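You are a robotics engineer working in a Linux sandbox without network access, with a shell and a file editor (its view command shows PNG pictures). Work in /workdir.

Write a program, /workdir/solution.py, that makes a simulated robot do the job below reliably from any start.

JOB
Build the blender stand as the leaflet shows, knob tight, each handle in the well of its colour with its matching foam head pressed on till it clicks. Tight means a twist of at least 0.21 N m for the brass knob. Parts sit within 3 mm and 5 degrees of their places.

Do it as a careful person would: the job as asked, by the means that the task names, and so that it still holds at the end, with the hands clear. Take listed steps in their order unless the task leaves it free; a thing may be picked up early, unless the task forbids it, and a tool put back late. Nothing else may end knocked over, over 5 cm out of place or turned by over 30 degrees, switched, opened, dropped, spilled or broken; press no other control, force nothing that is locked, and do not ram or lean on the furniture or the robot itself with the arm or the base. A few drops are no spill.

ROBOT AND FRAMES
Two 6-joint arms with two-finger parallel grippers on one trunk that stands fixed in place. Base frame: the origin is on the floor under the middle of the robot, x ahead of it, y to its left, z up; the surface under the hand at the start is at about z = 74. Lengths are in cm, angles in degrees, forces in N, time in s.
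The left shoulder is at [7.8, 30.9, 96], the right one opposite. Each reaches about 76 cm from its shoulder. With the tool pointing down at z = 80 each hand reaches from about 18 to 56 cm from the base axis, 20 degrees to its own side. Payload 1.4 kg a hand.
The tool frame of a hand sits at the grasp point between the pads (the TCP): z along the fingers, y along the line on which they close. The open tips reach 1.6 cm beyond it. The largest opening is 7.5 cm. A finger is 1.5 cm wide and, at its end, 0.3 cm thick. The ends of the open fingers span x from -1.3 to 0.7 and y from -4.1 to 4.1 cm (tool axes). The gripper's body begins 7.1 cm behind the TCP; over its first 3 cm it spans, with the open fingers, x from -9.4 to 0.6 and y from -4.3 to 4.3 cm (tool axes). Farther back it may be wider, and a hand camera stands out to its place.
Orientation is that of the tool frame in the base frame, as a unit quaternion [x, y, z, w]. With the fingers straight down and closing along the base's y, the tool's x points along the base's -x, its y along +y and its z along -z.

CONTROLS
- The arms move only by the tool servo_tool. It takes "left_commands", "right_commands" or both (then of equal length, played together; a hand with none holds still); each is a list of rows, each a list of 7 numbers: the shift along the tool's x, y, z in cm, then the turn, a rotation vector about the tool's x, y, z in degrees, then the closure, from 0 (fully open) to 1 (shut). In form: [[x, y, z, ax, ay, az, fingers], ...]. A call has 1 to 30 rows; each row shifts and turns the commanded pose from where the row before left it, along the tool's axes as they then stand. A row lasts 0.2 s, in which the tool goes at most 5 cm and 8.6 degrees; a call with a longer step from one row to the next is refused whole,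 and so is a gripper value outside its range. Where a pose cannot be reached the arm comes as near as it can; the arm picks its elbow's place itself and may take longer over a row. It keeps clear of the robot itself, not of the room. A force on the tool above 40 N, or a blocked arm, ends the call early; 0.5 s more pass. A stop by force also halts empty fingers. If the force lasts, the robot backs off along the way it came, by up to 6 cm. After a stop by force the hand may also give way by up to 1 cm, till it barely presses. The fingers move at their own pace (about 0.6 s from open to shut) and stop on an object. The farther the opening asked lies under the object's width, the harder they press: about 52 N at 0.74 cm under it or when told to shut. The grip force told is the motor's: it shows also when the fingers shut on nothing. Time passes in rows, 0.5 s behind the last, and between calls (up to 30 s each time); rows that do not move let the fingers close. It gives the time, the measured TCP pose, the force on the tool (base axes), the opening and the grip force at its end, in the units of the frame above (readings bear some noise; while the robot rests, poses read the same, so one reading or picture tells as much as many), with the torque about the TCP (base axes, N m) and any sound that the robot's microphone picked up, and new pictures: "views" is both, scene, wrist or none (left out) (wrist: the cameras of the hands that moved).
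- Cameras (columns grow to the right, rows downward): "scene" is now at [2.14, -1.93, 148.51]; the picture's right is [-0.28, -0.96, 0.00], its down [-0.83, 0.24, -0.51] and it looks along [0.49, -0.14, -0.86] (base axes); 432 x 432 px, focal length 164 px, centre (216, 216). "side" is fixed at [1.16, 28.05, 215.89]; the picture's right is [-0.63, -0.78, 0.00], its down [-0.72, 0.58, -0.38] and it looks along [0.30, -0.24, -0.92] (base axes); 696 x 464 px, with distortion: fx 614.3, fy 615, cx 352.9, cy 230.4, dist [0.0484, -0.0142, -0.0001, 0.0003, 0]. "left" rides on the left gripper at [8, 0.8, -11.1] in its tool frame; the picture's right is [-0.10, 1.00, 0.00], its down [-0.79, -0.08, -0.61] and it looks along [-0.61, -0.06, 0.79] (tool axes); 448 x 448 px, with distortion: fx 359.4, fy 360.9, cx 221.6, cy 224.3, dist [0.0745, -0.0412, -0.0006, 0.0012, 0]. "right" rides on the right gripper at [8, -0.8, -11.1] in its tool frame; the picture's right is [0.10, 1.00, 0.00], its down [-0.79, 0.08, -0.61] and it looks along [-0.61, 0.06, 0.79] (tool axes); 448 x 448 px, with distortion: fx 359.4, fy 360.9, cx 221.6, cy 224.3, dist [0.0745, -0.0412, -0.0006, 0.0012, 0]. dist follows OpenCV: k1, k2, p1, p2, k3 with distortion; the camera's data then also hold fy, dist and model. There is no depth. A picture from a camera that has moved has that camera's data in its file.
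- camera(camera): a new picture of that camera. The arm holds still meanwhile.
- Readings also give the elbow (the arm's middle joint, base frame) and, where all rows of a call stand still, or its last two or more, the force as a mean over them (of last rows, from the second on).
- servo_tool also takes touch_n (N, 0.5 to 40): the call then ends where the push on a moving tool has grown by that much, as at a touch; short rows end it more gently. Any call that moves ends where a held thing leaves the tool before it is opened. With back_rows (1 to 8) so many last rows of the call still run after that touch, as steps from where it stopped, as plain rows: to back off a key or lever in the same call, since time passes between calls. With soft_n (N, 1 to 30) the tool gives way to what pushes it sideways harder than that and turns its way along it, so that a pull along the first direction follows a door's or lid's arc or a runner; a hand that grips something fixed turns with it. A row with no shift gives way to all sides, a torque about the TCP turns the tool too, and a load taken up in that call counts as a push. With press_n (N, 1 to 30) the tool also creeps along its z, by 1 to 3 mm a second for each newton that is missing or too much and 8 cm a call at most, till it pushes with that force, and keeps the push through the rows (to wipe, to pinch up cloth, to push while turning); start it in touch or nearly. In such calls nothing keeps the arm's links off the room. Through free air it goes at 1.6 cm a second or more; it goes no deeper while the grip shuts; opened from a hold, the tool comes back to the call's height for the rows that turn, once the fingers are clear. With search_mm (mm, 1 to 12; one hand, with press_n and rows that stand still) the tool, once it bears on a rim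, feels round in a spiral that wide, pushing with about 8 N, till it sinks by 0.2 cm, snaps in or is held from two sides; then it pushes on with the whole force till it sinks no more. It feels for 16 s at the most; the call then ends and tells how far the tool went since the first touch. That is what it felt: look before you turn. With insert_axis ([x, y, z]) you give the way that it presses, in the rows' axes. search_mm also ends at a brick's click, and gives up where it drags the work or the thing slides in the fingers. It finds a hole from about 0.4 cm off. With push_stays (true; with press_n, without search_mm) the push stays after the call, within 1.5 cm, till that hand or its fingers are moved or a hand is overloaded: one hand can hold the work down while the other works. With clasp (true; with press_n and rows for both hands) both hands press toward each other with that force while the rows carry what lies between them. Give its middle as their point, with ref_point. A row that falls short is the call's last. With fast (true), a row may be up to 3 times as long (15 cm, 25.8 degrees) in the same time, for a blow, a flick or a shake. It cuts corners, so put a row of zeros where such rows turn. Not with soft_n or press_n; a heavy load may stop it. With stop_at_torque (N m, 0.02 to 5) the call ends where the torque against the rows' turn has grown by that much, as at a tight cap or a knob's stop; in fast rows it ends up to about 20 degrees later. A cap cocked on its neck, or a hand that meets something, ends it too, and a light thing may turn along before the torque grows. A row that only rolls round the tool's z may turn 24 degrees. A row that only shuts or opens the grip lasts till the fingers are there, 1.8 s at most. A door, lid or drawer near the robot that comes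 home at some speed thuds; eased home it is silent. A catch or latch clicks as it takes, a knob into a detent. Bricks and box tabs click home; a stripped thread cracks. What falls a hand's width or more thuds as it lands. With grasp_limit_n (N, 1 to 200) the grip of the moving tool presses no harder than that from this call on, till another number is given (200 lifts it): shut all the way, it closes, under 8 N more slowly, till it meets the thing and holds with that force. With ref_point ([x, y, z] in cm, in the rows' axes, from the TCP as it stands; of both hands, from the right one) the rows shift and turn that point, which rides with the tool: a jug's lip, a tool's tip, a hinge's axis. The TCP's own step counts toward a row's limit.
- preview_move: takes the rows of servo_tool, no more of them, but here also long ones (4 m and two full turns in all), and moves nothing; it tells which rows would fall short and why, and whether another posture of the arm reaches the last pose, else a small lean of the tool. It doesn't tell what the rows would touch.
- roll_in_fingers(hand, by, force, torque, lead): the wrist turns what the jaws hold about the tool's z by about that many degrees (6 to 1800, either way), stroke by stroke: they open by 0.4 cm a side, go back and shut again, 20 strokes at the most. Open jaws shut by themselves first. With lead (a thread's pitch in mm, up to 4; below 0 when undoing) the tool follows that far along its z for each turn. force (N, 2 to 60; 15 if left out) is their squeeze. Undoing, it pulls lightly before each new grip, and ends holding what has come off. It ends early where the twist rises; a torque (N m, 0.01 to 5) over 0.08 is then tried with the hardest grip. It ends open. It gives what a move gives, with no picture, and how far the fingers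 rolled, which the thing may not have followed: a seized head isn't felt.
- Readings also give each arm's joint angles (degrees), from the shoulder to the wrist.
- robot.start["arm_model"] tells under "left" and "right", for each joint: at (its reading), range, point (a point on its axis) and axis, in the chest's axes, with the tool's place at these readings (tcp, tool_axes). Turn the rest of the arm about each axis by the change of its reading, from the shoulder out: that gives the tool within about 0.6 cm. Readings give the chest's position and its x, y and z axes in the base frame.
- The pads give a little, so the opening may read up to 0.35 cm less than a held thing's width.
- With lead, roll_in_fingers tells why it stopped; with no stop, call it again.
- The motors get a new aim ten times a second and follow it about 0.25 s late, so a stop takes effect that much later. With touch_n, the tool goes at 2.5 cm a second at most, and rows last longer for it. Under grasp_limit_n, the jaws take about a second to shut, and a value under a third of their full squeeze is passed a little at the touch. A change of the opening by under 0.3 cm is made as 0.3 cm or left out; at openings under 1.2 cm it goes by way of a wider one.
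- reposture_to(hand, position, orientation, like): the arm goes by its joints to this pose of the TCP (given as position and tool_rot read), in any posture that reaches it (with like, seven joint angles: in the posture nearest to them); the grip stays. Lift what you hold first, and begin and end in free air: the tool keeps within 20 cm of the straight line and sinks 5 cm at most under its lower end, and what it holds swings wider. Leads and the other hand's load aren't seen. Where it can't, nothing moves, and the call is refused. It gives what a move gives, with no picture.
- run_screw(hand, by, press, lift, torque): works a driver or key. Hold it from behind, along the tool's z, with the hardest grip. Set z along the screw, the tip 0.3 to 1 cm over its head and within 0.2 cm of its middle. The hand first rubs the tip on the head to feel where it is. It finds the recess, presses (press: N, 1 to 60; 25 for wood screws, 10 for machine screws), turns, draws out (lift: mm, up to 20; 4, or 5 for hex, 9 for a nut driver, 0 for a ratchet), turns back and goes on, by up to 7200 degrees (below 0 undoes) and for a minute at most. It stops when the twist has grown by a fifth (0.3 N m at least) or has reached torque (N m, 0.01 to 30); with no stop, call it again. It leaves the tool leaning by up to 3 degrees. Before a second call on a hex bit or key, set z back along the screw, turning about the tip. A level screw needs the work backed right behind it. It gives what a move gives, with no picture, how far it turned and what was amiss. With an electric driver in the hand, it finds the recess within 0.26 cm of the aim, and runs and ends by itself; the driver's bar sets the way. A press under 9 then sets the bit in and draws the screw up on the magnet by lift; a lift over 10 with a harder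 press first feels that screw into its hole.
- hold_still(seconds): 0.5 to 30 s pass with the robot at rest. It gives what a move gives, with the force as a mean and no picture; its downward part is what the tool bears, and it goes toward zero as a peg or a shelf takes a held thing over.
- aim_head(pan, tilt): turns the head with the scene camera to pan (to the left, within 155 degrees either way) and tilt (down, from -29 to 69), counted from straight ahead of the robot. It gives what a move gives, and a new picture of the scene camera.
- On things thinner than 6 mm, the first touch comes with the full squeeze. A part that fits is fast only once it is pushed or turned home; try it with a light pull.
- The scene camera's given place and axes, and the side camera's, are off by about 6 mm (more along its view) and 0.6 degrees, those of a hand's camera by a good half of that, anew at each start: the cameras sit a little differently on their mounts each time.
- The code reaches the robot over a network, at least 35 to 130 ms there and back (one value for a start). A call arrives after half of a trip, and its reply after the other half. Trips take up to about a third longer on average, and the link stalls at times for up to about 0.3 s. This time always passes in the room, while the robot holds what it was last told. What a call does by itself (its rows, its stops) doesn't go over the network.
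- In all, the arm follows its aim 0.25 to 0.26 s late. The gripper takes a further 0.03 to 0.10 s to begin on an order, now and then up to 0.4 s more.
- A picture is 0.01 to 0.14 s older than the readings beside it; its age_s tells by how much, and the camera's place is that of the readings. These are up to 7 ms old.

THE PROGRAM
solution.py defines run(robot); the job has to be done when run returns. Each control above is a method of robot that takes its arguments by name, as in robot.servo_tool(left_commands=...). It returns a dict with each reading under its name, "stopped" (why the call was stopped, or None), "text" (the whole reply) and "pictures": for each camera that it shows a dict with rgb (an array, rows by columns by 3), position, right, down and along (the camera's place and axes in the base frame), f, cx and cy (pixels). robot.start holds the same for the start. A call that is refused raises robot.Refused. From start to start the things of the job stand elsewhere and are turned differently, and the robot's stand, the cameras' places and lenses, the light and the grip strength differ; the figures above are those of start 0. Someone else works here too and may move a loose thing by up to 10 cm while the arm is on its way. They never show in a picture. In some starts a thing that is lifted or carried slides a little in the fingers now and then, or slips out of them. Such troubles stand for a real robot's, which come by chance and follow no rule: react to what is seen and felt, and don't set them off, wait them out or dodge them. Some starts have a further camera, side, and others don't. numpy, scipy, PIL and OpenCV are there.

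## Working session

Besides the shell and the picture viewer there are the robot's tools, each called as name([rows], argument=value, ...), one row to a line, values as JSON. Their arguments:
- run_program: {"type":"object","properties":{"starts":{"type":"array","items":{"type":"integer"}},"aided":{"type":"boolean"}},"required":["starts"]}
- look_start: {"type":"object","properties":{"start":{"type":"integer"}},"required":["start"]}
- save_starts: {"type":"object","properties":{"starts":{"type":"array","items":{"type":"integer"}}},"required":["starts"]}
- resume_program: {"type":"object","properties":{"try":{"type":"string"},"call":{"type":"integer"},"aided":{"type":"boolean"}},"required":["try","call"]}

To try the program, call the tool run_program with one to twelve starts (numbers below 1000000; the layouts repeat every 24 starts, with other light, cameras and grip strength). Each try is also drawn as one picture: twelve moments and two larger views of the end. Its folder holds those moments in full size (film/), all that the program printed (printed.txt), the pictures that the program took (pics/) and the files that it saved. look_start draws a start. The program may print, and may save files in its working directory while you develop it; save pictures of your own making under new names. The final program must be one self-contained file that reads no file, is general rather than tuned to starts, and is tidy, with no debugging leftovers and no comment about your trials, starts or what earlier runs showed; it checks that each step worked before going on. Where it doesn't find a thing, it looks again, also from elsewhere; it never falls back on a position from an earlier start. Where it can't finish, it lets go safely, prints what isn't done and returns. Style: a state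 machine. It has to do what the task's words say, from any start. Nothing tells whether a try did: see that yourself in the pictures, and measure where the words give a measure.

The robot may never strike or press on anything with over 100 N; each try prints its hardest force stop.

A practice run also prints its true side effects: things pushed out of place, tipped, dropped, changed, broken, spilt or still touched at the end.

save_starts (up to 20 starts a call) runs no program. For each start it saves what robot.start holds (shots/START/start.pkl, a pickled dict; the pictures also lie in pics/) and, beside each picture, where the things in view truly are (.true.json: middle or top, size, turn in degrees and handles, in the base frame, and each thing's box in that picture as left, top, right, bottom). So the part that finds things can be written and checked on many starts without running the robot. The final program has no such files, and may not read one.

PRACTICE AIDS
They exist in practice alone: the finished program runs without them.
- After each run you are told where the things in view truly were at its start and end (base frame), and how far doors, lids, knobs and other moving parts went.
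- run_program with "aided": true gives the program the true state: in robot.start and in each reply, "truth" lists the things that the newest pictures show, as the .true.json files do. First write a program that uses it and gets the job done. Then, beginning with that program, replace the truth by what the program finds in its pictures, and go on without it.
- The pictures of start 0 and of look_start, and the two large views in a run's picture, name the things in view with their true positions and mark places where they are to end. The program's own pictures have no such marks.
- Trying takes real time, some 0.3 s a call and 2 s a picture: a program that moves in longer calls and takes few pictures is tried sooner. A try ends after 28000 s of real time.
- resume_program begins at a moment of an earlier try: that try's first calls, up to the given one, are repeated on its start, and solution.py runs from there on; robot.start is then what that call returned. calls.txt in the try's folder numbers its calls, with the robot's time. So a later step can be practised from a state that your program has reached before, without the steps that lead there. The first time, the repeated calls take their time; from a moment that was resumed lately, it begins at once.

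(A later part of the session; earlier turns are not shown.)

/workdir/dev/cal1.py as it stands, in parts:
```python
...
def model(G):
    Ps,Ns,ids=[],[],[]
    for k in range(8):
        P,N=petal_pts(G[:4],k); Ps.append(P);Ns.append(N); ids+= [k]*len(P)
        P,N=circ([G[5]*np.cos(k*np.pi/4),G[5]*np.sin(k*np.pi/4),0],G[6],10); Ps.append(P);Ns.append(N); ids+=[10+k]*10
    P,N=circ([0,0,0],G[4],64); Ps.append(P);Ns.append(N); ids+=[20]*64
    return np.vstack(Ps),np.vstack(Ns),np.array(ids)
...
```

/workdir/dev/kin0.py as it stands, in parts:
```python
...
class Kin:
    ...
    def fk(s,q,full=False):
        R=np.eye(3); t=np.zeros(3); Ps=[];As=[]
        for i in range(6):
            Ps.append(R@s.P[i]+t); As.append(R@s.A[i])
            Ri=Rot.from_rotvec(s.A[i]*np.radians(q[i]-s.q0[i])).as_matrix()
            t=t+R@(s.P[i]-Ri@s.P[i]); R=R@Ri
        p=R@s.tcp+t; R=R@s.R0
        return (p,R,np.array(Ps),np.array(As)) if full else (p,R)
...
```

View /workdir/v/a.png

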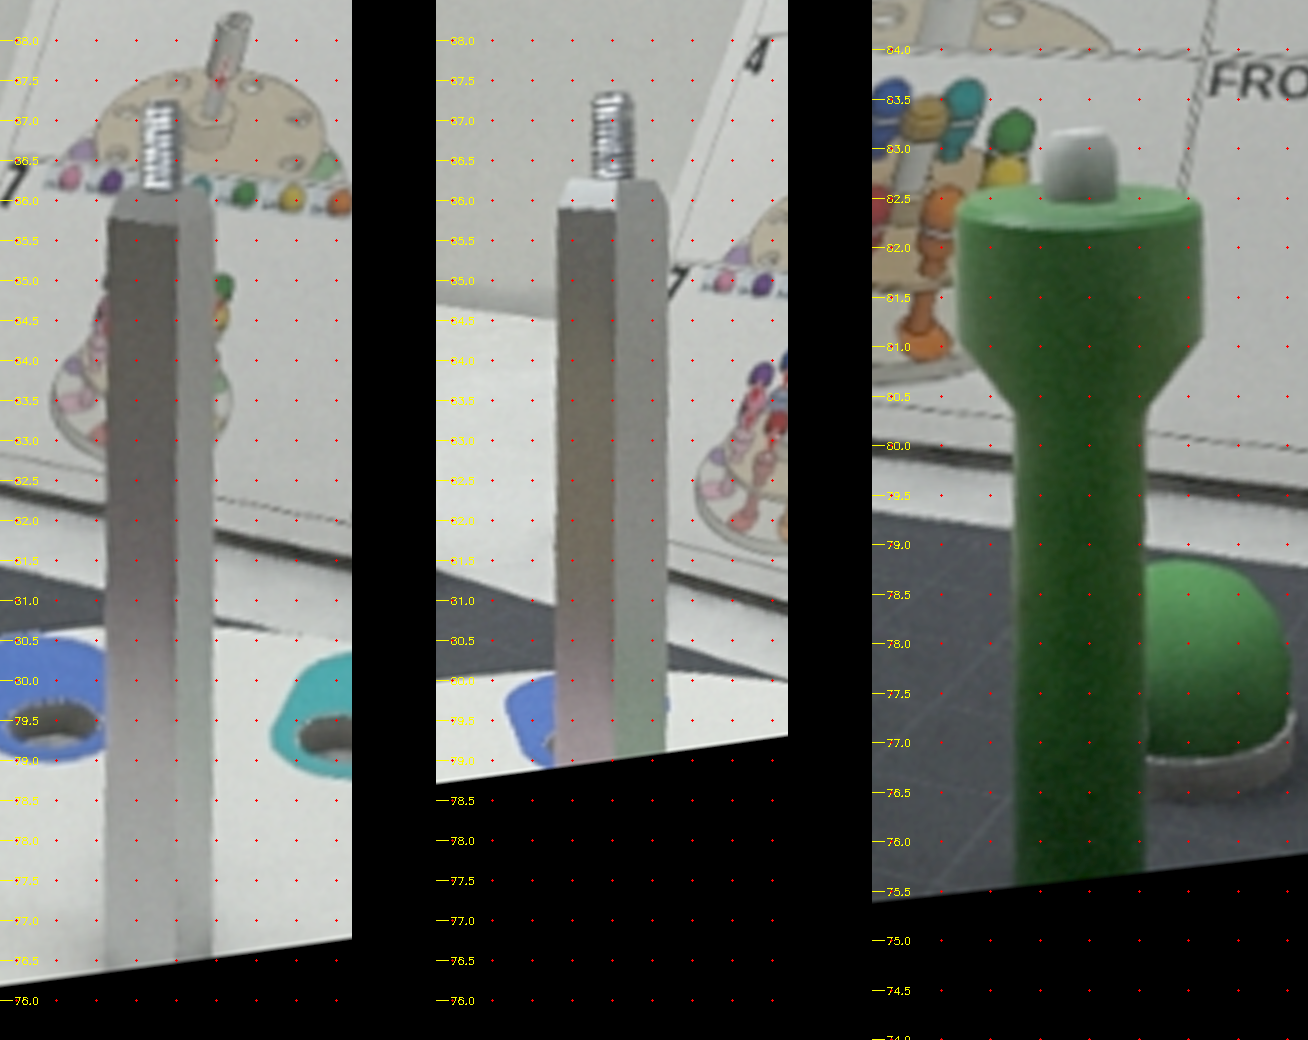

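View /workdir/v/b.png

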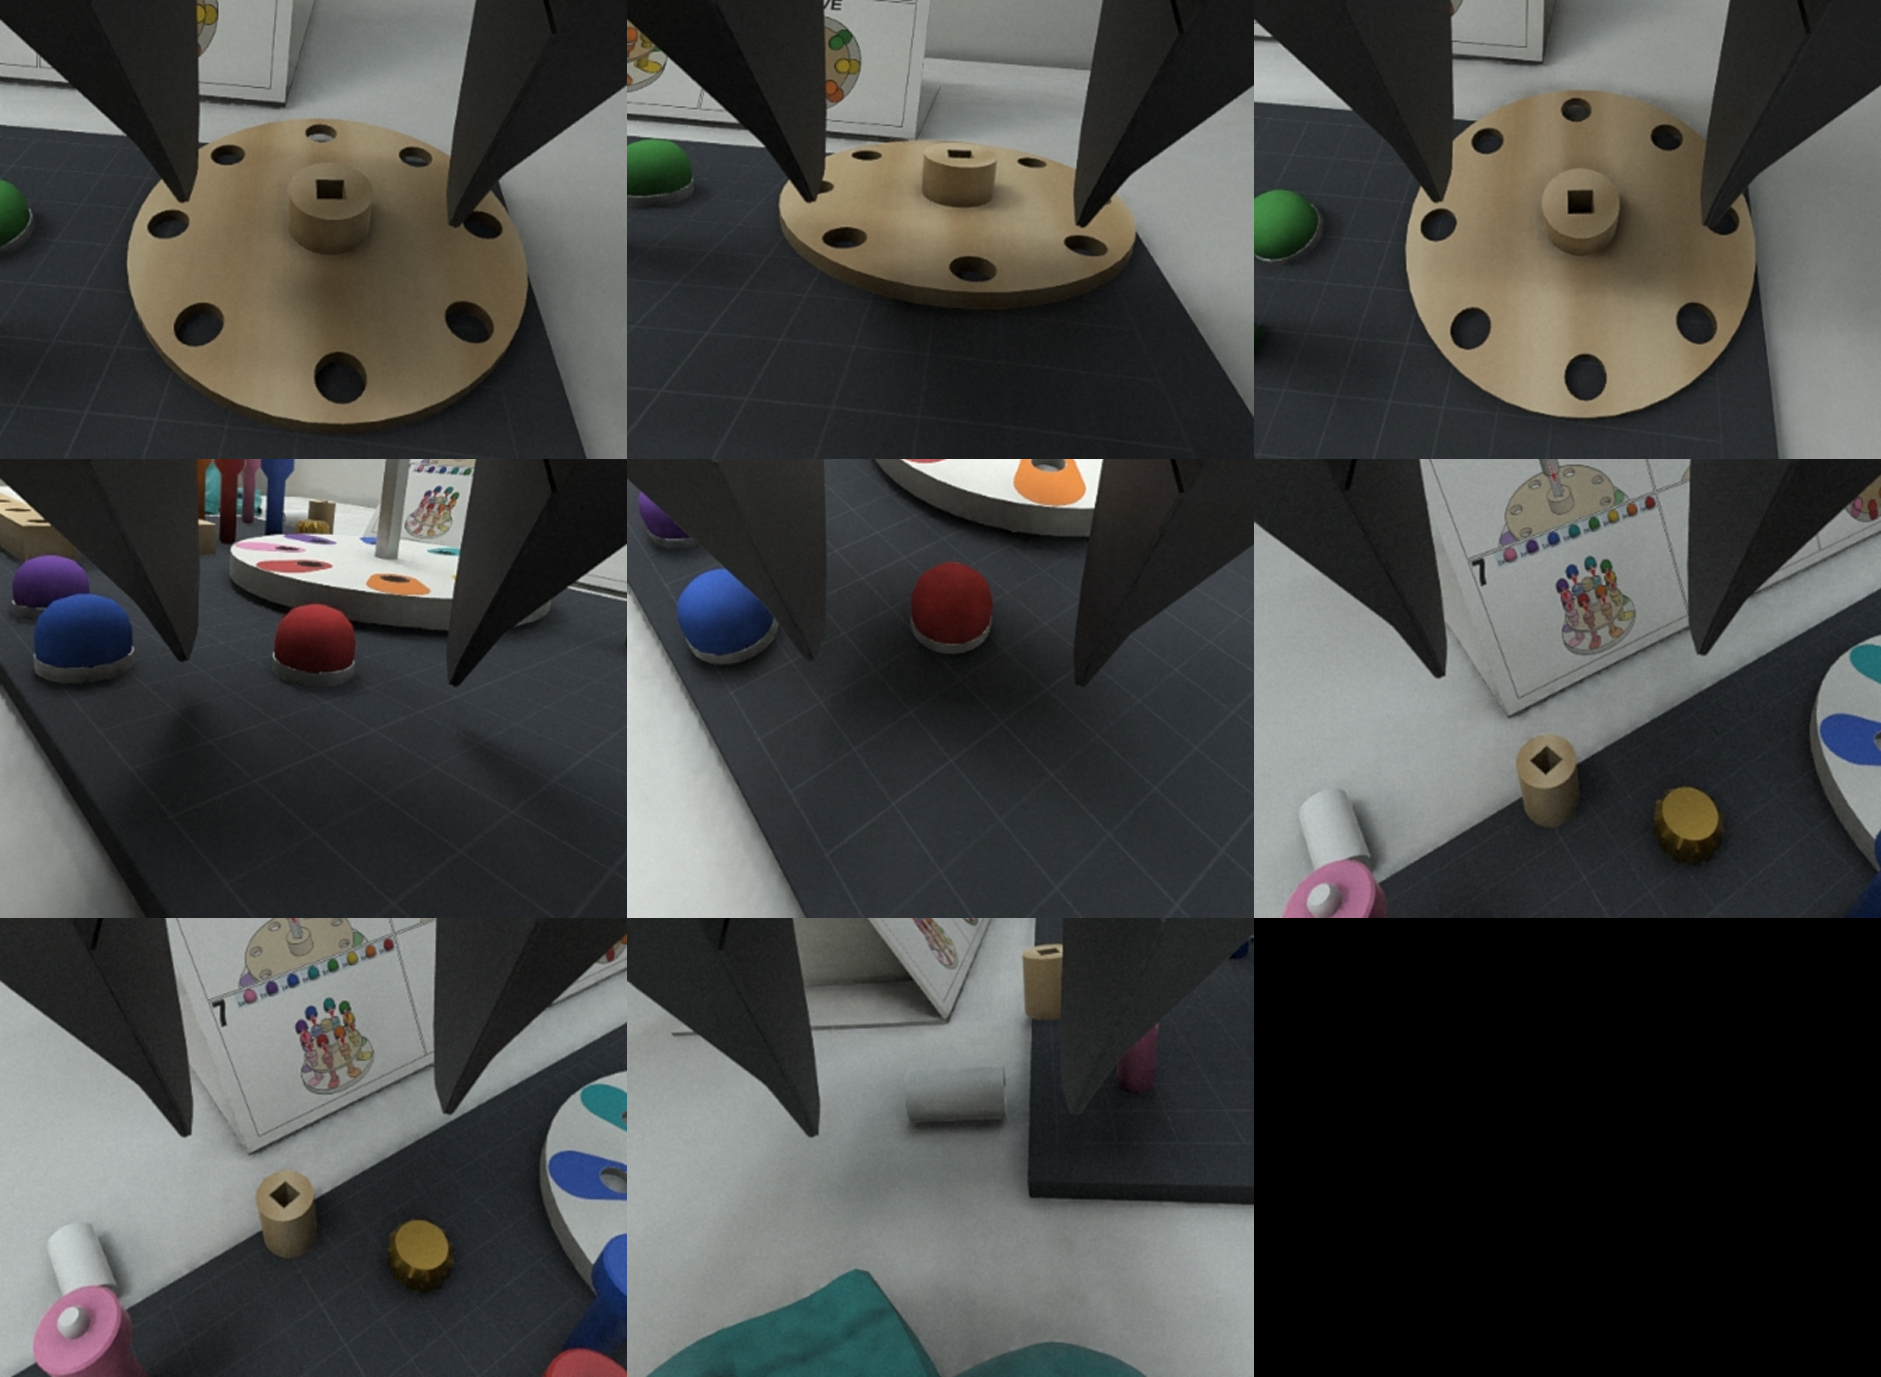

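```bash
cd /workdir
python3 - <<'E'
import sys,pickle; sys.path.insert(0,'dev')
from lib0 import *; from kin0 import *; from vis0 import *
for h in ('right','left'):
    A=[];M=[]
    for s in range(24):
        st=pickle.load(open(f'shots/{s}/start.pkl','rb'))
        k=Kin(st['arm_model'][h],np.array([0,0,96.]))
        p,R,P,Ax=k.fk([0,0,90,90,90,0],True); A.append(np.r_[p,P.ravel()])
        c=Cam(st['pictures'][h]); p,R=k.fk(k.q0); M.append(np.r_[R.T@(c.p-p),(R.T@c.R).T.ravel(),c.fx,c.cx,c.cy])
    print(np.mean(A,0).round(3).tolist(),np.std(A,0).max()); print(np.mean(M,0).round(4).tolist(),np.std(M,0).round(4).tolist())
E
```

```text
[28.1, -29.998, 104.369, 6.0, -30.0, 91.91, 8.0, -29.998, 96.0, 8.001, -29.997, 122.4, 32.499, -29.998, 128.4, 36.45, -30.0, 120.998, 32.5, -29.999, 117.47] 0.003980578705284734
[8.0465, -0.7827, -11.0546, 0.0976, 0.9952, -0.0001, -0.787, 0.0771, -0.6121, -0.6092, 0.0599, 0.7908, 359.4, 221.6, 224.3] [0.0573, 0.0144, 0.0441, 0.0008, 0.0001, 0.0008, 0.0005, 0.0008, 0.0007, 0.0007, 0.0008, 0.0005, 0.0, 0.0, 0.0]
[28.1, 30.0, 104.37, 6.0, 30.0, 91.91, 8.0, 29.998, 96.0, 8.0, 29.997, 122.4, 32.501, 29.997, 128.4, 36.45, 29.999, 121.001, 32.5, 30.001, 117.47] 0.0037770469402609863
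[8.0476, 0.797, -11.1742, -0.0973, 0.9953, -0.0001, -0.787, -0.077, -0.6121, -0.6092, -0.0595, 0.7908, 359.4, 221.6, 224.3] [0.0154, 0.0158, 0.0165, 0.0008, 0.0001, 0.0008, 0.0005, 0.0008, 0.0007, 0.0007, 0.0008, 0.0005, 0.0, 0.0, 0.0]
```

```bash
cd /workdir; python3 - <<'E'
import sys,pickle; sys.path.insert(0,'dev')
from lib0 import *; from kin0 import *; from vis0 import *
np.set_printoptions(precision=3)
for run in ('005_start0',):
  L=pickle.load(open(f'runs/{run}/log.pkl','rb'))
  for t,r in L:
    for h in ('right','left'):
        if h in r.get('pictures',{}):
            c=Cam(r['pictures'][h]); p=np.array(r[h+'_position']); R=Rot.from_quat(r[h+'_tool_rot']).as_matrix()
            Mr=np.array([[0.0975*(1 if h=='right' else -1), 0.9952, 0],[-0.787, 0.077*(1 if h=='right' else -1), -0.6121],[-0.6092, 0.0597*(1 if h=='right' else -1), 0.7908]]).T
            Rt=c.R@Mr.T
            print(t,h,Rt.T@(c.p-p),np.degrees(Rot.from_matrix(R.T@Rt).as_rotvec()),r[h+'_finger_gap'])
E
```

```text
start right [  8.     -0.789 -11.066] [ 0.014  0.024 -0.039] 7.51
start left [  8.035   0.841 -11.168] [-0.042  0.004 -0.005] 7.51
post right [  8.039  -0.796 -11.102] [ 0.031 -0.085  0.078] 7.51
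post right [  8.03   -0.793 -11.095] [-0.026 -0.166 -0.002] 7.51
post right [  8.036  -0.833 -11.059] [ 0.031 -0.082  0.022] 7.51
handle right [  8.04   -0.815 -11.074] [-0.138 -0.113  0.   ] 7.51
disc right [  8.028  -0.78  -11.069] [-0.031 -0.008  0.092] 7.51
disc right [  8.048  -0.796 -11.08 ] [-0.036 -0.074  0.129] 7.51
disc right [  8.029  -0.795 -11.087] [0.005 0.046 0.051] 7.51
head right [  8.052  -0.821 -11.104] [ 0.011 -0.117 -0.013] 7.51
head right [  8.004  -0.792 -11.099] [ 0.026 -0.064 -0.038] 7.51
finger right [  8.061  -0.773 -11.06 ] [ 0.046 -0.086  0.051] 7.51
finger right [  8.049  -0.777 -11.075] [0.045 0.053 0.122] 5.0
finger right [  8.032  -0.823 -11.064] [ 0.043 -0.035  0.047] 2.59
finger right [  8.035  -0.799 -11.075] [ 0.083 -0.005  0.14 ] 0.0
spacer left [  8.05    0.798 -11.184] [-0.062 -0.007  0.1  ] 7.51
knob left [  8.041   0.8   -11.181] [-0.071 -0.082  0.065] 7.51
sleeve left [  8.022   0.808 -11.167] [-0.059  0.076  0.061] 7.51
finger left [  7.944   0.797 -11.152] [-0.031  0.011  0.098] 7.51
finger left [  7.943   0.784 -11.158] [-0.004 -0.033  0.092] 5.0
finger left [  7.933   0.785 -11.154] [ 0.047 -0.026  0.099] 2.59
finger left [  7.96    0.802 -11.135] [-0.034 -0.039  0.019] 0.0
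```

```bash
cd /workdir; mkdir -p src; cat > src/a_geom.py <<'E'
"""Builds the blender stand: spacer, disc, sleeve and knob on the post, then the handles, then their foam heads.

Lengths are in cm and angles in degrees. Poses are 4 x 4 matrices in the robot's base frame.
"""
import math
from collections import namedtuple

import cv2
import numpy as np
from scipy.optimize import least_squares
from scipy.spatial.transform import Rotation

# ---------------------------------------------------------------------------------------------- geometry

X, Y, Z = np.eye(3)


def unit(v):
    v = np.asarray(v, float)
    return v / np.maximum(np.linalg.norm(v, axis=-1, keepdims=True), 1e-12)


def turn(vector):
    """Rotation matrices for rotation vectors in degrees."""
    v = np.radians(np.asarray(vector, float))
    angle = np.linalg.norm(v, axis=-1)[..., None, None]
    x, y, z = np.moveaxis(unit(v), -1, 0)
    k = np.stack([0 * x, -z, y, z, 0 * x, -x, -y, x, 0 * x], -1).reshape(v.shape[:-1] + (3, 3))
    return np.eye(3) + np.sin(angle) * k + (1 - np.cos(angle)) * (k @ k)


def about(axis, angle):
    return turn(np.asarray(angle, float)[..., None] * axis)


def turn_of(matrix):
    return np.degrees(Rotation.from_matrix(matrix).as_rotvec())


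def angle_between(a, b):
    return math.degrees(math.atan2(np.linalg.norm(np.cross(a, b)), np.dot(a, b)))


def swing(a, b):
    """The smallest rotation that takes direction a to direction b."""
    axis = np.cross(a, b)
    if np.linalg.norm(axis) < 1e-9:
        axis = np.cross(a, X if abs(unit(a)[0]) < 0.9 else Y)
    return about(unit(axis), angle_between(a, b))


def pose(position=(0, 0, 0), rotation=np.eye(3)):
    position, rotation = np.asarray(position, float), np.asarray(rotation, float)
    out = np.zeros(np.broadcast_shapes(position.shape[:-1], rotation.shape[:-2]) + (4, 4))
    out[..., :3, :3], out[..., :3, 3], out[..., 3, 3] = rotation, position, 1
    return out


def inverse(t):
    rotation = np.swapaxes(t[..., :3, :3], -1, -2)
    return pose(-(rotation @ t[..., :3, 3:])[..., 0], rotation)


def apply(t, points):
    return np.asarray(points, float) @ np.swapaxes(t[..., :3, :3], -1, -2) + (
        t[..., None, :3, 3] if t.ndim > 2 else t[:3, 3])


def shifted(t, shift):
    out = np.array(t)
    out[..., :3, 3] += shift
    return out


def nudged(t, step):
    """The pose after a shift and a turn along its own axes."""
    return t @ pose(step[:3], turn(step[3:6]))


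def step_to(a, b):
    d = inverse(a) @ b
    return np.r_[d[:3, 3], turn_of(d[:3, :3])]


def blend(a, b, share):
    return nudged(a, step_to(a, b) * share)


def heading(v):
    return math.degrees(math.atan2(v[1], v[0]))


def wrap(angle, period=360.0):
    return (angle + period / 2) % period - period / 2


def nearest_rotation(matrix):
    u, _, v = np.linalg.svd(matrix)
    return u @ v


DOWN = np.diag([-1.0, 1.0, -1.0])


def attitude(yaw, tilt):
    """Tool orientation: facing toward yaw, the fingers tilted forward from straight down."""
    return about(Z, yaw) @ about(Y, -np.asarray(tilt, float)) @ DOWN


# ---------------------------------------------------------------------------------------------- kinematics

HANDS = ("left", "right")
SIDE = {"left": 1.0, "right": -1.0}
SHOULDER_OFFSET, UPPER_ARM, FOREARM, WRIST_DROP = 2.0, 26.4, np.array([24.5, 6.0]), 7.4
WRIST_IN_TOOL = np.array([-4.4, 0.0, -16.63])


class Kinematics:
    """One arm. Its six angles are counted alike for both arms: yaw, three pitches, side bend and roll."""

    def __init__(self, hand, model):
        self.root = np.array([6.0, 30.0 * SIDE[hand], 96.0])
        self.sign = np.array([-SIDE[hand], 1, 1, 1, -SIDE[hand], -SIDE[hand]])
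        self.limits = np.sort([self.from_reading(end) for end in np.transpose(model["range"])], axis=0)

    def from_reading(self, angles):
        return (np.array(angles, float)[[0, 1, 3, 4, 5, 6]] - [0, 0, 0, 0, 90, 0]) * self.sign

    def chain(self, q):
        """The tool's pose, and a point and the axis of each joint."""
        q = np.asarray(q, float)
        r1 = about(Z, q[..., 0])
        r2 = r1 @ about(Y, q[..., 1])
        r3 = r2 @ about(Y, q[..., 2] - 90)
        r4 = r3 @ about(Y, q[..., 3] - 90)
        r5 = r4 @ about(X, -q[..., 4])
        r6 = r5 @ about(Z, -q[..., 5]) @ DOWN
        shoulder = self.root + r1 @ (SHOULDER_OFFSET * X)
        elbow = shoulder + r2 @ (UPPER_ARM * Z)
        bend = elbow + r3 @ (FOREARM[0] * X + FOREARM[1] * Z)
        wrist = bend - r4 @ (WRIST_DROP * Z)
        points = np.stack([self.root + 0 * shoulder, shoulder, elbow, bend, wrist, wrist], -2)
        axes = np.stack([r1 @ Z, r1 @ Y, r1 @ Y, r1 @ Y, -r4 @ X, -r5 @ Z], -2)
        return pose(wrist - r6 @ WRIST_IN_TOOL, r6), points, axes

    def forward(self, q):
        return self.chain(q)[0]

    def solve(self, tool):
        """Joint angles for tool poses, and how many degrees they keep from the joints' ends."""
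        wrist = tool[..., :3, 3] + tool[..., :3, :3] @ WRIST_IN_TOOL - self.root
        yaw = np.degrees(np.arctan2(wrist[..., 1], wrist[..., 0]))
        m = about(Z, -yaw) @ tool[..., :3, :3] @ DOWN
        pitch = np.arctan2(m[..., 0, 2], m[..., 2, 2])
        side = np.degrees(np.arcsin(np.clip(m[..., 1, 2], -1, 1)))
        roll = -np.degrees(np.arctan2(m[..., 1, 0], m[..., 1, 1]))
        out = np.hypot(wrist[..., 0], wrist[..., 1]) + WRIST_DROP * np.sin(pitch) - SHOULDER_OFFSET
        up = wrist[..., 2] + WRIST_DROP * np.cos(pitch)
        forearm = np.linalg.norm(FOREARM)
        cosine = (out ** 2 + up ** 2 - UPPER_ARM ** 2 - forearm ** 2) / (2 * UPPER_ARM * forearm)
        fold = np.arccos(np.clip(cosine, -1, 1))
        lift = np.degrees(np.arctan2(out, up) - np.arctan2(forearm * np.sin(fold), UPPER_ARM + forearm * np.cos(fold)))
        elbow = np.degrees(fold + math.atan2(FOREARM[1], FOREARM[0]))
        q = np.stack([yaw, lift, elbow, np.degrees(pitch) + 180 - lift - elbow, side, roll], -1)
        margin = np.minimum(q - self.limits[0], self.limits[1] - q).min(-1)
        margin = np.minimum(margin, np.where(abs(cosine) < 1, np.degrees(fold) - 15, -30 * abs(cosine)))
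        return q, margin
E
python3 - <<'E'
import sys,pickle; sys.path.insert(0,'src')
from a_geom import *
np.set_printoptions(precision=3,suppress=True,linewidth=150)
for run in ('005_start0','004_start0'):
  L=pickle.load(open(f'runs/{run}/log.pkl','rb'))
  K={h:Kinematics(h,L[0][1]['arm_model'][h]) for h in HANDS}
  for t,r in L[::1 if run[2]=='5' else 9]:
    for h in HANDS:
        if h in r.get('pictures',{}):
            q=K[h].from_reading(r[h+'_joint angles']); T=K[h].forward(q)
            T2=pose(r[h+'_position'],Rotation.from_quat(r[h+'_tool_rot']).as_matrix())
            print(t,h,apply(inverse(T),r['pictures'][h]['position']),step_to(T,T2),abs(K[h].solve(T)[0]-q).max()<1e-6)
print(K['left'].limits)
E
```

```text
start left [  8.06    0.826 -11.189] [ 0.016 -0.012 -0.028  0.011 -0.055  0.025] True
start right [  8.029  -0.802 -11.051] [ 0.012 -0.005  0.002 -0.119 -0.107  0.127] True
post right [  7.987  -0.814 -11.086] [-0.089 -0.027 -0.011 -0.004 -0.109 -0.043] True
post right [  8.068  -0.759 -11.097] [ 0.041  0.038 -0.001  0.005  0.178  0.002] True
post right [  8.082  -0.827 -11.045] [ 0.056 -0.015  0.022  0.014  0.139  0.063] True
handle right [  8.083  -0.78  -11.083] [ 0.047  0.03  -0.006  0.128  0.135  0.04 ] True
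disc right [  8.043  -0.811 -11.047] [ 0.014 -0.034  0.021 -0.003  0.007 -0.025] True
disc right [  8.02   -0.807 -11.067] [-0.044 -0.011  0.001 -0.035 -0.005 -0.036] True
disc right [  8.029  -0.835 -11.077] [-0.014 -0.037 -0.001 -0.05  -0.119 -0.017] True
head right [  8.038  -0.797 -11.065] [-0.041  0.028  0.019 -0.021 -0.023 -0.005] True
head right [  8.002  -0.815 -11.068] [-0.03  -0.029  0.011 -0.042 -0.077  0.104] True
finger right [  8.072  -0.773 -11.048] [ 0.009 -0.004  0.011 -0.06   0.081 -0.006] True
finger right [  8.062  -0.785 -11.05 ] [ 0.005 -0.011  0.019 -0.055 -0.09  -0.087] True
finger right [  8.085  -0.798 -11.051] [ 0.062  0.023  0.019 -0.104  0.084  0.051] True
finger right [  8.032  -0.786 -11.068] [-0.004  0.009  0.006 -0.11   0.006 -0.071] True
spacer left [  8.016   0.832 -11.205] [-0.043  0.037 -0.027  0.022 -0.039 -0.065] True
knob left [  8.039   0.793 -11.194] [-0.006  0.003 -0.015  0.006  0.06  -0.044] True
sleeve left [  8.003   0.822 -11.213] [-0.003  0.019 -0.035 -0.033 -0.003  0.031] True
finger left [  7.972   0.78  -11.137] [ 0.027 -0.011  0.014  0.014 -0.019 -0.111] True
finger left [  7.937   0.809 -11.123] [-0.009  0.008  0.031 -0.007  0.008  0.047] True
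finger left [  7.92    0.808 -11.111] [-0.018  0.     0.038 -0.032 -0.01   0.042] True
finger left [  7.954   0.823 -11.113] [-0.01   0.006  0.018  0.042  0.008  0.078] True
start left [  8.06    0.826 -11.189] [ 0.016 -0.012 -0.028  0.011 -0.055  0.025] True
start right [  8.029  -0.802 -11.051] [ 0.012 -0.005  0.002 -0.119 -0.107  0.127] True
cal right [  8.05   -0.811 -11.084] [ 0.03   0.01  -0.015  0.002  0.084 -0.028] True
cal right [  8.026  -0.774 -11.062] [-0.04  -0.019  0.012 -0.042 -0.086  0.037] True
cal right [  8.051  -0.795 -11.08 ] [ 0.025  0.031 -0.02   0.013  0.114 -0.019] True
cal right [  8.05   -0.819 -11.074] [ 0.045 -0.019  0.055 -0.014  0.095  0.025] True
step0+0.1 right [  8.046  -0.84  -11.053] [ 0.02  -0.035  0.029 -0.07   0.044 -0.039] True
step1+0.1 right [  8.028  -0.827 -11.081] [ 0.002 -0.022 -0.019 -0.033 -0.028  0.009] True
step1-0.1 right [  8.032  -0.796 -11.068] [-0.004  0.017 -0.015  0.01   0.057  0.057] True
cal left [  8.042   0.81  -11.183] [ 0.04   0.028  0.003  0.011  0.052 -0.053] True
cal left [  8.042   0.782 -11.186] [ 0.036  0.01   0.023 -0.067  0.066 -0.053] True
cal left [  8.      0.81  -11.177] [ 0.032  0.032 -0.026 -0.063  0.042  0.149] True
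[[-173.  -88.    2.  -88.  -88. -118.]
 [ 148.  118.  175.   88.   88.  118.]]
```

```bash
cd /workdir; cat > src/b_view.py <<'E'


# ---------------------------------------------------------------------------------------------- pictures

COLOURS = ("teal", "blue", "purple", "pink", "red", "orange", "yellow", "green")  # the wells, counter-clockwise
HUE = {"teal": 181, "blue": 224, "purple": 268, "pink": 331, "red": 359, "orange": 24, "yellow": 49, "green": 123}


def ramp(value, low, high):
    return np.clip((value - low) / (high - low), 0, 1)


class View:
    """A picture with its camera. The pose has the picture's right, its down and the line of sight as axes."""

    def __init__(self, picture, gain=(1, 1, 1)):
        self.rgb = np.asarray(picture["rgb"], np.float32) * np.float32(gain)
        self.size = np.array(self.rgb.shape[1::-1])
        axes = np.array([picture["right"], picture["down"], picture["along"]], float).T
        self.pose = pose(picture["position"], nearest_rotation(axes))
        self.focal = np.array([picture["f"], picture.get("fy", picture["f"])], float)
        self.centre = np.array([picture["cx"], picture["cy"]], float)
        self.dist = np.array(picture.get("dist", np.zeros(5)), float)
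        hsv = cv2.cvtColor(cv2.GaussianBlur(self.rgb, (0, 0), 0.7), cv2.COLOR_RGB2HSV)
        self.hue, self.saturation, self.value = np.moveaxis(hsv, -1, 0)
        self.masks = {}

    @property
    def eye(self):
        return self.pose[:3, 3]

    def project(self, points):
        p = (np.asarray(points, float) - self.eye) @ self.pose[:3, :3]
        x, y = np.moveaxis(np.clip(p[..., :2] / np.maximum(p[..., 2:], 0.1), -1.6, 1.6), -1, 0)
        k1, k2, p1, p2, k3 = self.dist
        r = np.minimum(x * x + y * y, 1.5)
        radial = 1 + r * (k1 + r * (k2 + r * k3))
        bent = np.stack([x * radial + 2 * p1 * x * y + p2 * (r + 2 * x * x),
                         y * radial + p1 * (r + 2 * y * y) + 2 * p2 * x * y], -1)
        return bent * self.focal + self.centre

    def rays(self, pixels):
        flat = ((np.asarray(pixels, float) - self.centre) / self.focal).reshape(-1, 1, 2)
        straight = cv2.undistortPoints(flat, np.eye(3), self.dist).reshape(-1, 2)
        return unit(np.c_[straight, np.ones(len(straight))] @ self.pose[:3, :3].T)

    def on_level(self, pixels, height):
        rays = self.rays(pixels)
        return self.eye + rays * ((height - self.eye[2]) / np.minimum(rays[:, 2], -1e-3))[:, None]

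    def shows(self, pixels, border=3):
        return ((pixels >= border) & (pixels <= self.size - 1 - border)).all(-1)

    def mask(self, kind):
        """How much each pixel looks like a material, from 0 to 1."""
        if kind not in self.masks:
            self.masks[kind] = self.likeness(kind).astype(np.float32)
        return self.masks[kind]

    def likeness(self, kind):
        hue, saturation, value = self.hue, self.saturation, self.value
        width = {"red": 14, "orange": 11, "yellow": 12, "pink": 17}.get(kind, 24)
        least = 0.2 if kind == "pink" else 0.35
        return (ramp(abs(wrap(hue - HUE[kind])), width + 3, width - 3) * ramp(saturation, least - 0.08, least + 0.08)
                * ramp(saturation * value, 10, 22))


def sample(image, pixels, smooth=cv2.INTER_LINEAR):
    pixels = np.asarray(pixels, np.float32)
    grid = pixels.reshape(-1, pixels.shape[-2], 2)
    out = cv2.remap(image, grid[..., 0], grid[..., 1], smooth, borderMode=cv2.BORDER_CONSTANT)
    return out.reshape(pixels.shape[:-1] + image.shape[2:])


def level_grid(low, high, height, step):
    x, y = np.meshgrid(np.arange(low[0], high[0], step), np.arange(low[1], high[1], step), indexing="ij")
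    return np.stack([x, y, 0 * x + height], -1)


TABLE_TOP, MAT_TOP, PLATE_TOP = 74.0, 74.8, 76.35


def spot_plate(view, low, high):
    """Rough pose of the base plate within a rectangle, from the ring of its colours, and how well they match."""
    step, reach = 0.4, 20
    grid = level_grid(np.subtract(low, reach * step), np.add(high, reach * step), PLATE_TOP, step)
    pixels = view.project(grid)
    fields = [cv2.GaussianBlur(sample(view.mask(colour), pixels), (0, 0), 1.5) for colour in COLOURS]
    rows, columns = np.array(grid.shape[:2]) - 2 * reach
    best = (0.0, None)
    for yaw in np.arange(0, 360, 4.0):
        score = 0
        for k, field in enumerate(fields):
            i, j = np.rint(about(Z, yaw + 45 * k)[:2, 0] * 7.8 / step).astype(int) + reach
            score = score + field[i:i + rows, j:j + columns]
        i, j = np.unravel_index(score.argmax(), score.shape)
        if score[i, j] > best[0]:
            best = (float(score[i, j]), pose(grid[i + reach, j + reach], about(Z, yaw)))
    return best[1], best[0]
E
cat src/a_geom.py src/b_view.py > dev/core.py; python3 - <<'E'
import sys,pickle,json,glob; sys.path.insert(0,'dev')
from core import *
np.set_printoptions(precision=1,suppress=True,linewidth=150)
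P={}
for s in range(24):
    st=pickle.load(open(f'shots/{s}/start.pkl','rb')); o=[]
    for c in ('scene','side'):
        T,sc=spot_plate(View(st['pictures'][c]),(25,-35),(75,35)); o.append((T,sc))
    T=max(o,key=lambda a:a[1])[0]; P[s]=T
    print(s,*['%s %.0f (%.1f)'%(T[:2,3],wrap(heading(T[:3,0])),sc) for T,sc in o])
pickle.dump(P,open('dev/plates.pkl','wb'))
E
```

```text
0 [46.2 -7.4] 0 (6.3) [46.6 -7.4] 0 (7.1)
1 [55.8 -6.6] 0 (3.8) [56.2 -7.4] 0 (4.5)
2 [51.4 -2.2] 0 (4.2) [51.  -1.8] 0 (4.6)
3 [51.  -8.2] 0 (4.3) [50.6 -7. ] 0 (6.5)
4 [47.  -6.6] 0 (5.6) [45.8 -7.4] 0 (6.8)
5 [46.6 -7. ] 0 (6.7) [47.  -5.8] 0 (4.4)
6 [55.8 -1.4] 0 (4.5) [56.6 -1.8] 0 (6.9)
7 [46.2  1.4] 0 (4.2) [45.4  2.2] 0 (7.1)
8 [60.2 -2.6] 0 (3.3) [61.  -1.8] 0 (6.5)
9 [51.   2.6] 0 (3.7) [51.4  3.8] 0 (7.1)
10 [52.2  8.6] 0 (5.0) [51.4  9. ] 0 (7.2)
11 [52.6 -3. ] 0 (4.9) [51. -3.] 0 (6.9)
12 [46.6  3. ] 0 (6.7) [46.6  3.8] 0 (6.2)
13 [ 46.2 -12.6] 0 (4.7) [ 45.8 -12.2] 0 (5.6)
14 [51.8 -1. ] 0 (5.8) [51.  -1.8] 0 (3.1)
15 [57.  -2.2] 0 (4.1) [56.2 -2.6] 0 (5.0)
16 [60.2  7.8] 0 (6.3) [61.   8.2] 0 (6.9)
17 [ 46.6 -11.4] 0 (6.5) [ 46.6 -12.2] 0 (7.2)
18 [46.2 -2.2] 0 (4.5) [46.6 -1.4] 0 (7.2)
19 [51.8 -6.2] 0 (4.8) [51.4 -7.4] 0 (6.8)
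20 [51.8  1.8] 0 (3.4) [50.6  3. ] 0 (6.3)
21 [47.8 -7. ] 0 (5.7) [45.8 -7. ] 0 (3.7)
22 [ 57.4 -12.2] 0 (6.1) [ 55.8 -12.2] 0 (6.8)
23 [45.8 -7. ] 0 (5.6) [46.6 -7. ] 0 (7.1)
```

```bash
cd /workdir; cat > dev/e4.py <<'E'

import pickle
np.set_printoptions(precision=2, suppress=True, linewidth=160)
def MOUNT(h):
    s=-SIDE[h]
    return pose([8.04,-0.8*s,-11.12],nearest_rotation(np.array([[0.0975*s,0.9952,0],[-0.787,0.077*s,-0.6121],[-0.6092,0.0597*s,0.7908]]).T))
class Rig:
    def __init__(s,robot):
        s.r=robot; s.last=robot.start; s.log=[('start',dict(robot.start))]
        s.K={h:Kinematics(h,robot.start['arm_model'][h]) for h in HANDS}
        s.cmd={h:s.read(h) for h in HANDS}; s.g={h:0 for h in HANDS}
    def read(s,h): return pose(s.last[h+'_position'],Rotation.from_quat(s.last[h+'_tool_rot']).as_matrix())
    def play(s,h,poses,tag,views=None,**kw):
        rows=[]
        for T in poses:
            rows.append([*map(float,step_to(s.cmd[h],T)),s.g[h]]); s.cmd[h]=T
        while rows:
            k=dict(kw); k[h+'_commands']=rows[:30]; rows=rows[30:]
            if views and not rows: k['views']=views
            rep=s.r.servo_tool(**k); rep['cmd']=s.cmd[h]; rep['hand']=h; s.last=rep; s.log.append((tag,dict(rep)))
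        return rep
    def go(s,h,T,tag,views=None,wait=3):
        q0=s.K[h].solve(s.cmd[h])[0]; q1,m=s.K[h].solve(T); assert m>0,(tag,m)
        P=s.K[h].forward(q0+(q1-q0)*np.linspace(0,1,21)[:,None])
        d=np.array([step_to(a,b) for a,b in zip(P,P[1:])])
        n=max(1,math.ceil(20*max(np.linalg.norm(d[:,:3],axis=1).max()/3,np.linalg.norm(d[:,3:],axis=1).max()/7)))
        P=list(s.K[h].forward(q0+(q1-q0)*np.linspace(0,1,n+1)[1:,None]))
        rep=s.play(h,P+[P[-1]]*wait,tag,views)
        if rep['stopped']: print(tag,rep['stopped'])
        return rep
    def lag(s,h): return s.K[h].solve(s.cmd[h])[0]-s.K[h].solve(s.read(h))[0]
    def degauss(s,h,amp,seq,rows):
        q=s.K[h].solve(s.cmd[h])[0]; P=[]
        for i,a in enumerate(seq): P+=[s.K[h].forward(q+np.array(amp)*a*(-1)**i)]*rows
        return s.play(h,P+[s.K[h].forward(q)]*2,'degauss')
    def save(s): pickle.dump(s.log,open('log.pkl','wb'))
E
cat > dev/e5.py <<'E'
def run(robot):
    b=Rig(robot); rng=np.random.default_rng(2)
    try:
        park={h:pose([24,SIDE[h]*45,103],attitude(SIDE[h]*30,10)) for h in HANDS}
        for h in HANDS: b.go(h,park[h],'park')
        r=robot.aim_head(pan=0,tilt=55); b.log.append(('scene',r)); 
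        B,sc=spot_plate(View(r['pictures']['scene']),(25,-35),(75,35)); B=B[:3,3]; print(B,sc)
        for h in HANDS:
            y0=heading(B-b.K[h].root); n=0; M=MOUNT(h)
            while n<26:
                R=attitude(y0+rng.uniform(-55,55),rng.uniform(-5,62))@about(Z,rng.uniform(-40,40)*(n%3==0))
                d=R@unit([rng.uniform(-.5,-.15),rng.uniform(-.15,.15),1]); c=B-d*rng.uniform(20,36)
                T=pose(c-R@M[:3,3],R); p=T[:3,3]
                if p[2]<91 or c[2]<90 or p[0]<22 or p[0]>B[0]+3 or b.K[h].solve(T)[1]<6: continue
                b.go(h,T,'cal','wrist'); n+=1
                if n<7:
                    l0=b.lag(h); e0=step_to(b.cmd[h],b.read(h))
                    b.degauss(h,[.35,.45,.5,1,.8,.8],[1.6,1.35,1.1,.9,.7,.5],1+n%2)
                    print(h,1+n%2,l0,e0[:3],'->',b.lag(h),step_to(b.cmd[h],b.read(h))[:3])
            b.go(h,park[h],'park')
        if B[0]>58:
            b.go('right',pose([36,-10,96],attitude(0,0)),'show')
            b.go('left',pose([37,14,103],attitude(-90,65)),'see_side','wrist')
            b.go('left',pose([31,8,101],attitude(-90,65)),'see_side','wrist')
            b.go('left',pose([40,7,102],attitude(-90,65)),'see_side','wrist')
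            b.go('left',pose([37,14,103],attitude(-90,65)),'see_side')
            b.go('right',pose([34,-14,96],attitude(90,0)),'show')
            b.go('left',pose([34,12,103],attitude(-90,65)),'see_front','wrist')
            b.g['right']=.65
            b.go('right',pose([34,-14,96],attitude(90,0)),'show',wait=5)
            b.go('left',pose([34,12,103],attitude(-90,65)),'see_front','wrist')
            b.go('right',pose([36,-8,96],attitude(-75,0)),'show',wait=5)
            b.go('left',pose([34,16,103],attitude(-90,65)),'see_back','wrist')
            b.go('right',pose([38,-8,98],attitude(90,70)),'show',wait=5)
            b.go('left',pose([38,9,100],attitude(-90,65)),'see_tip','wrist')
    finally:
        b.save()
E
cat dev/core.py dev/e4.py dev/e5.py > solution.py
```

```text
(no output)
```

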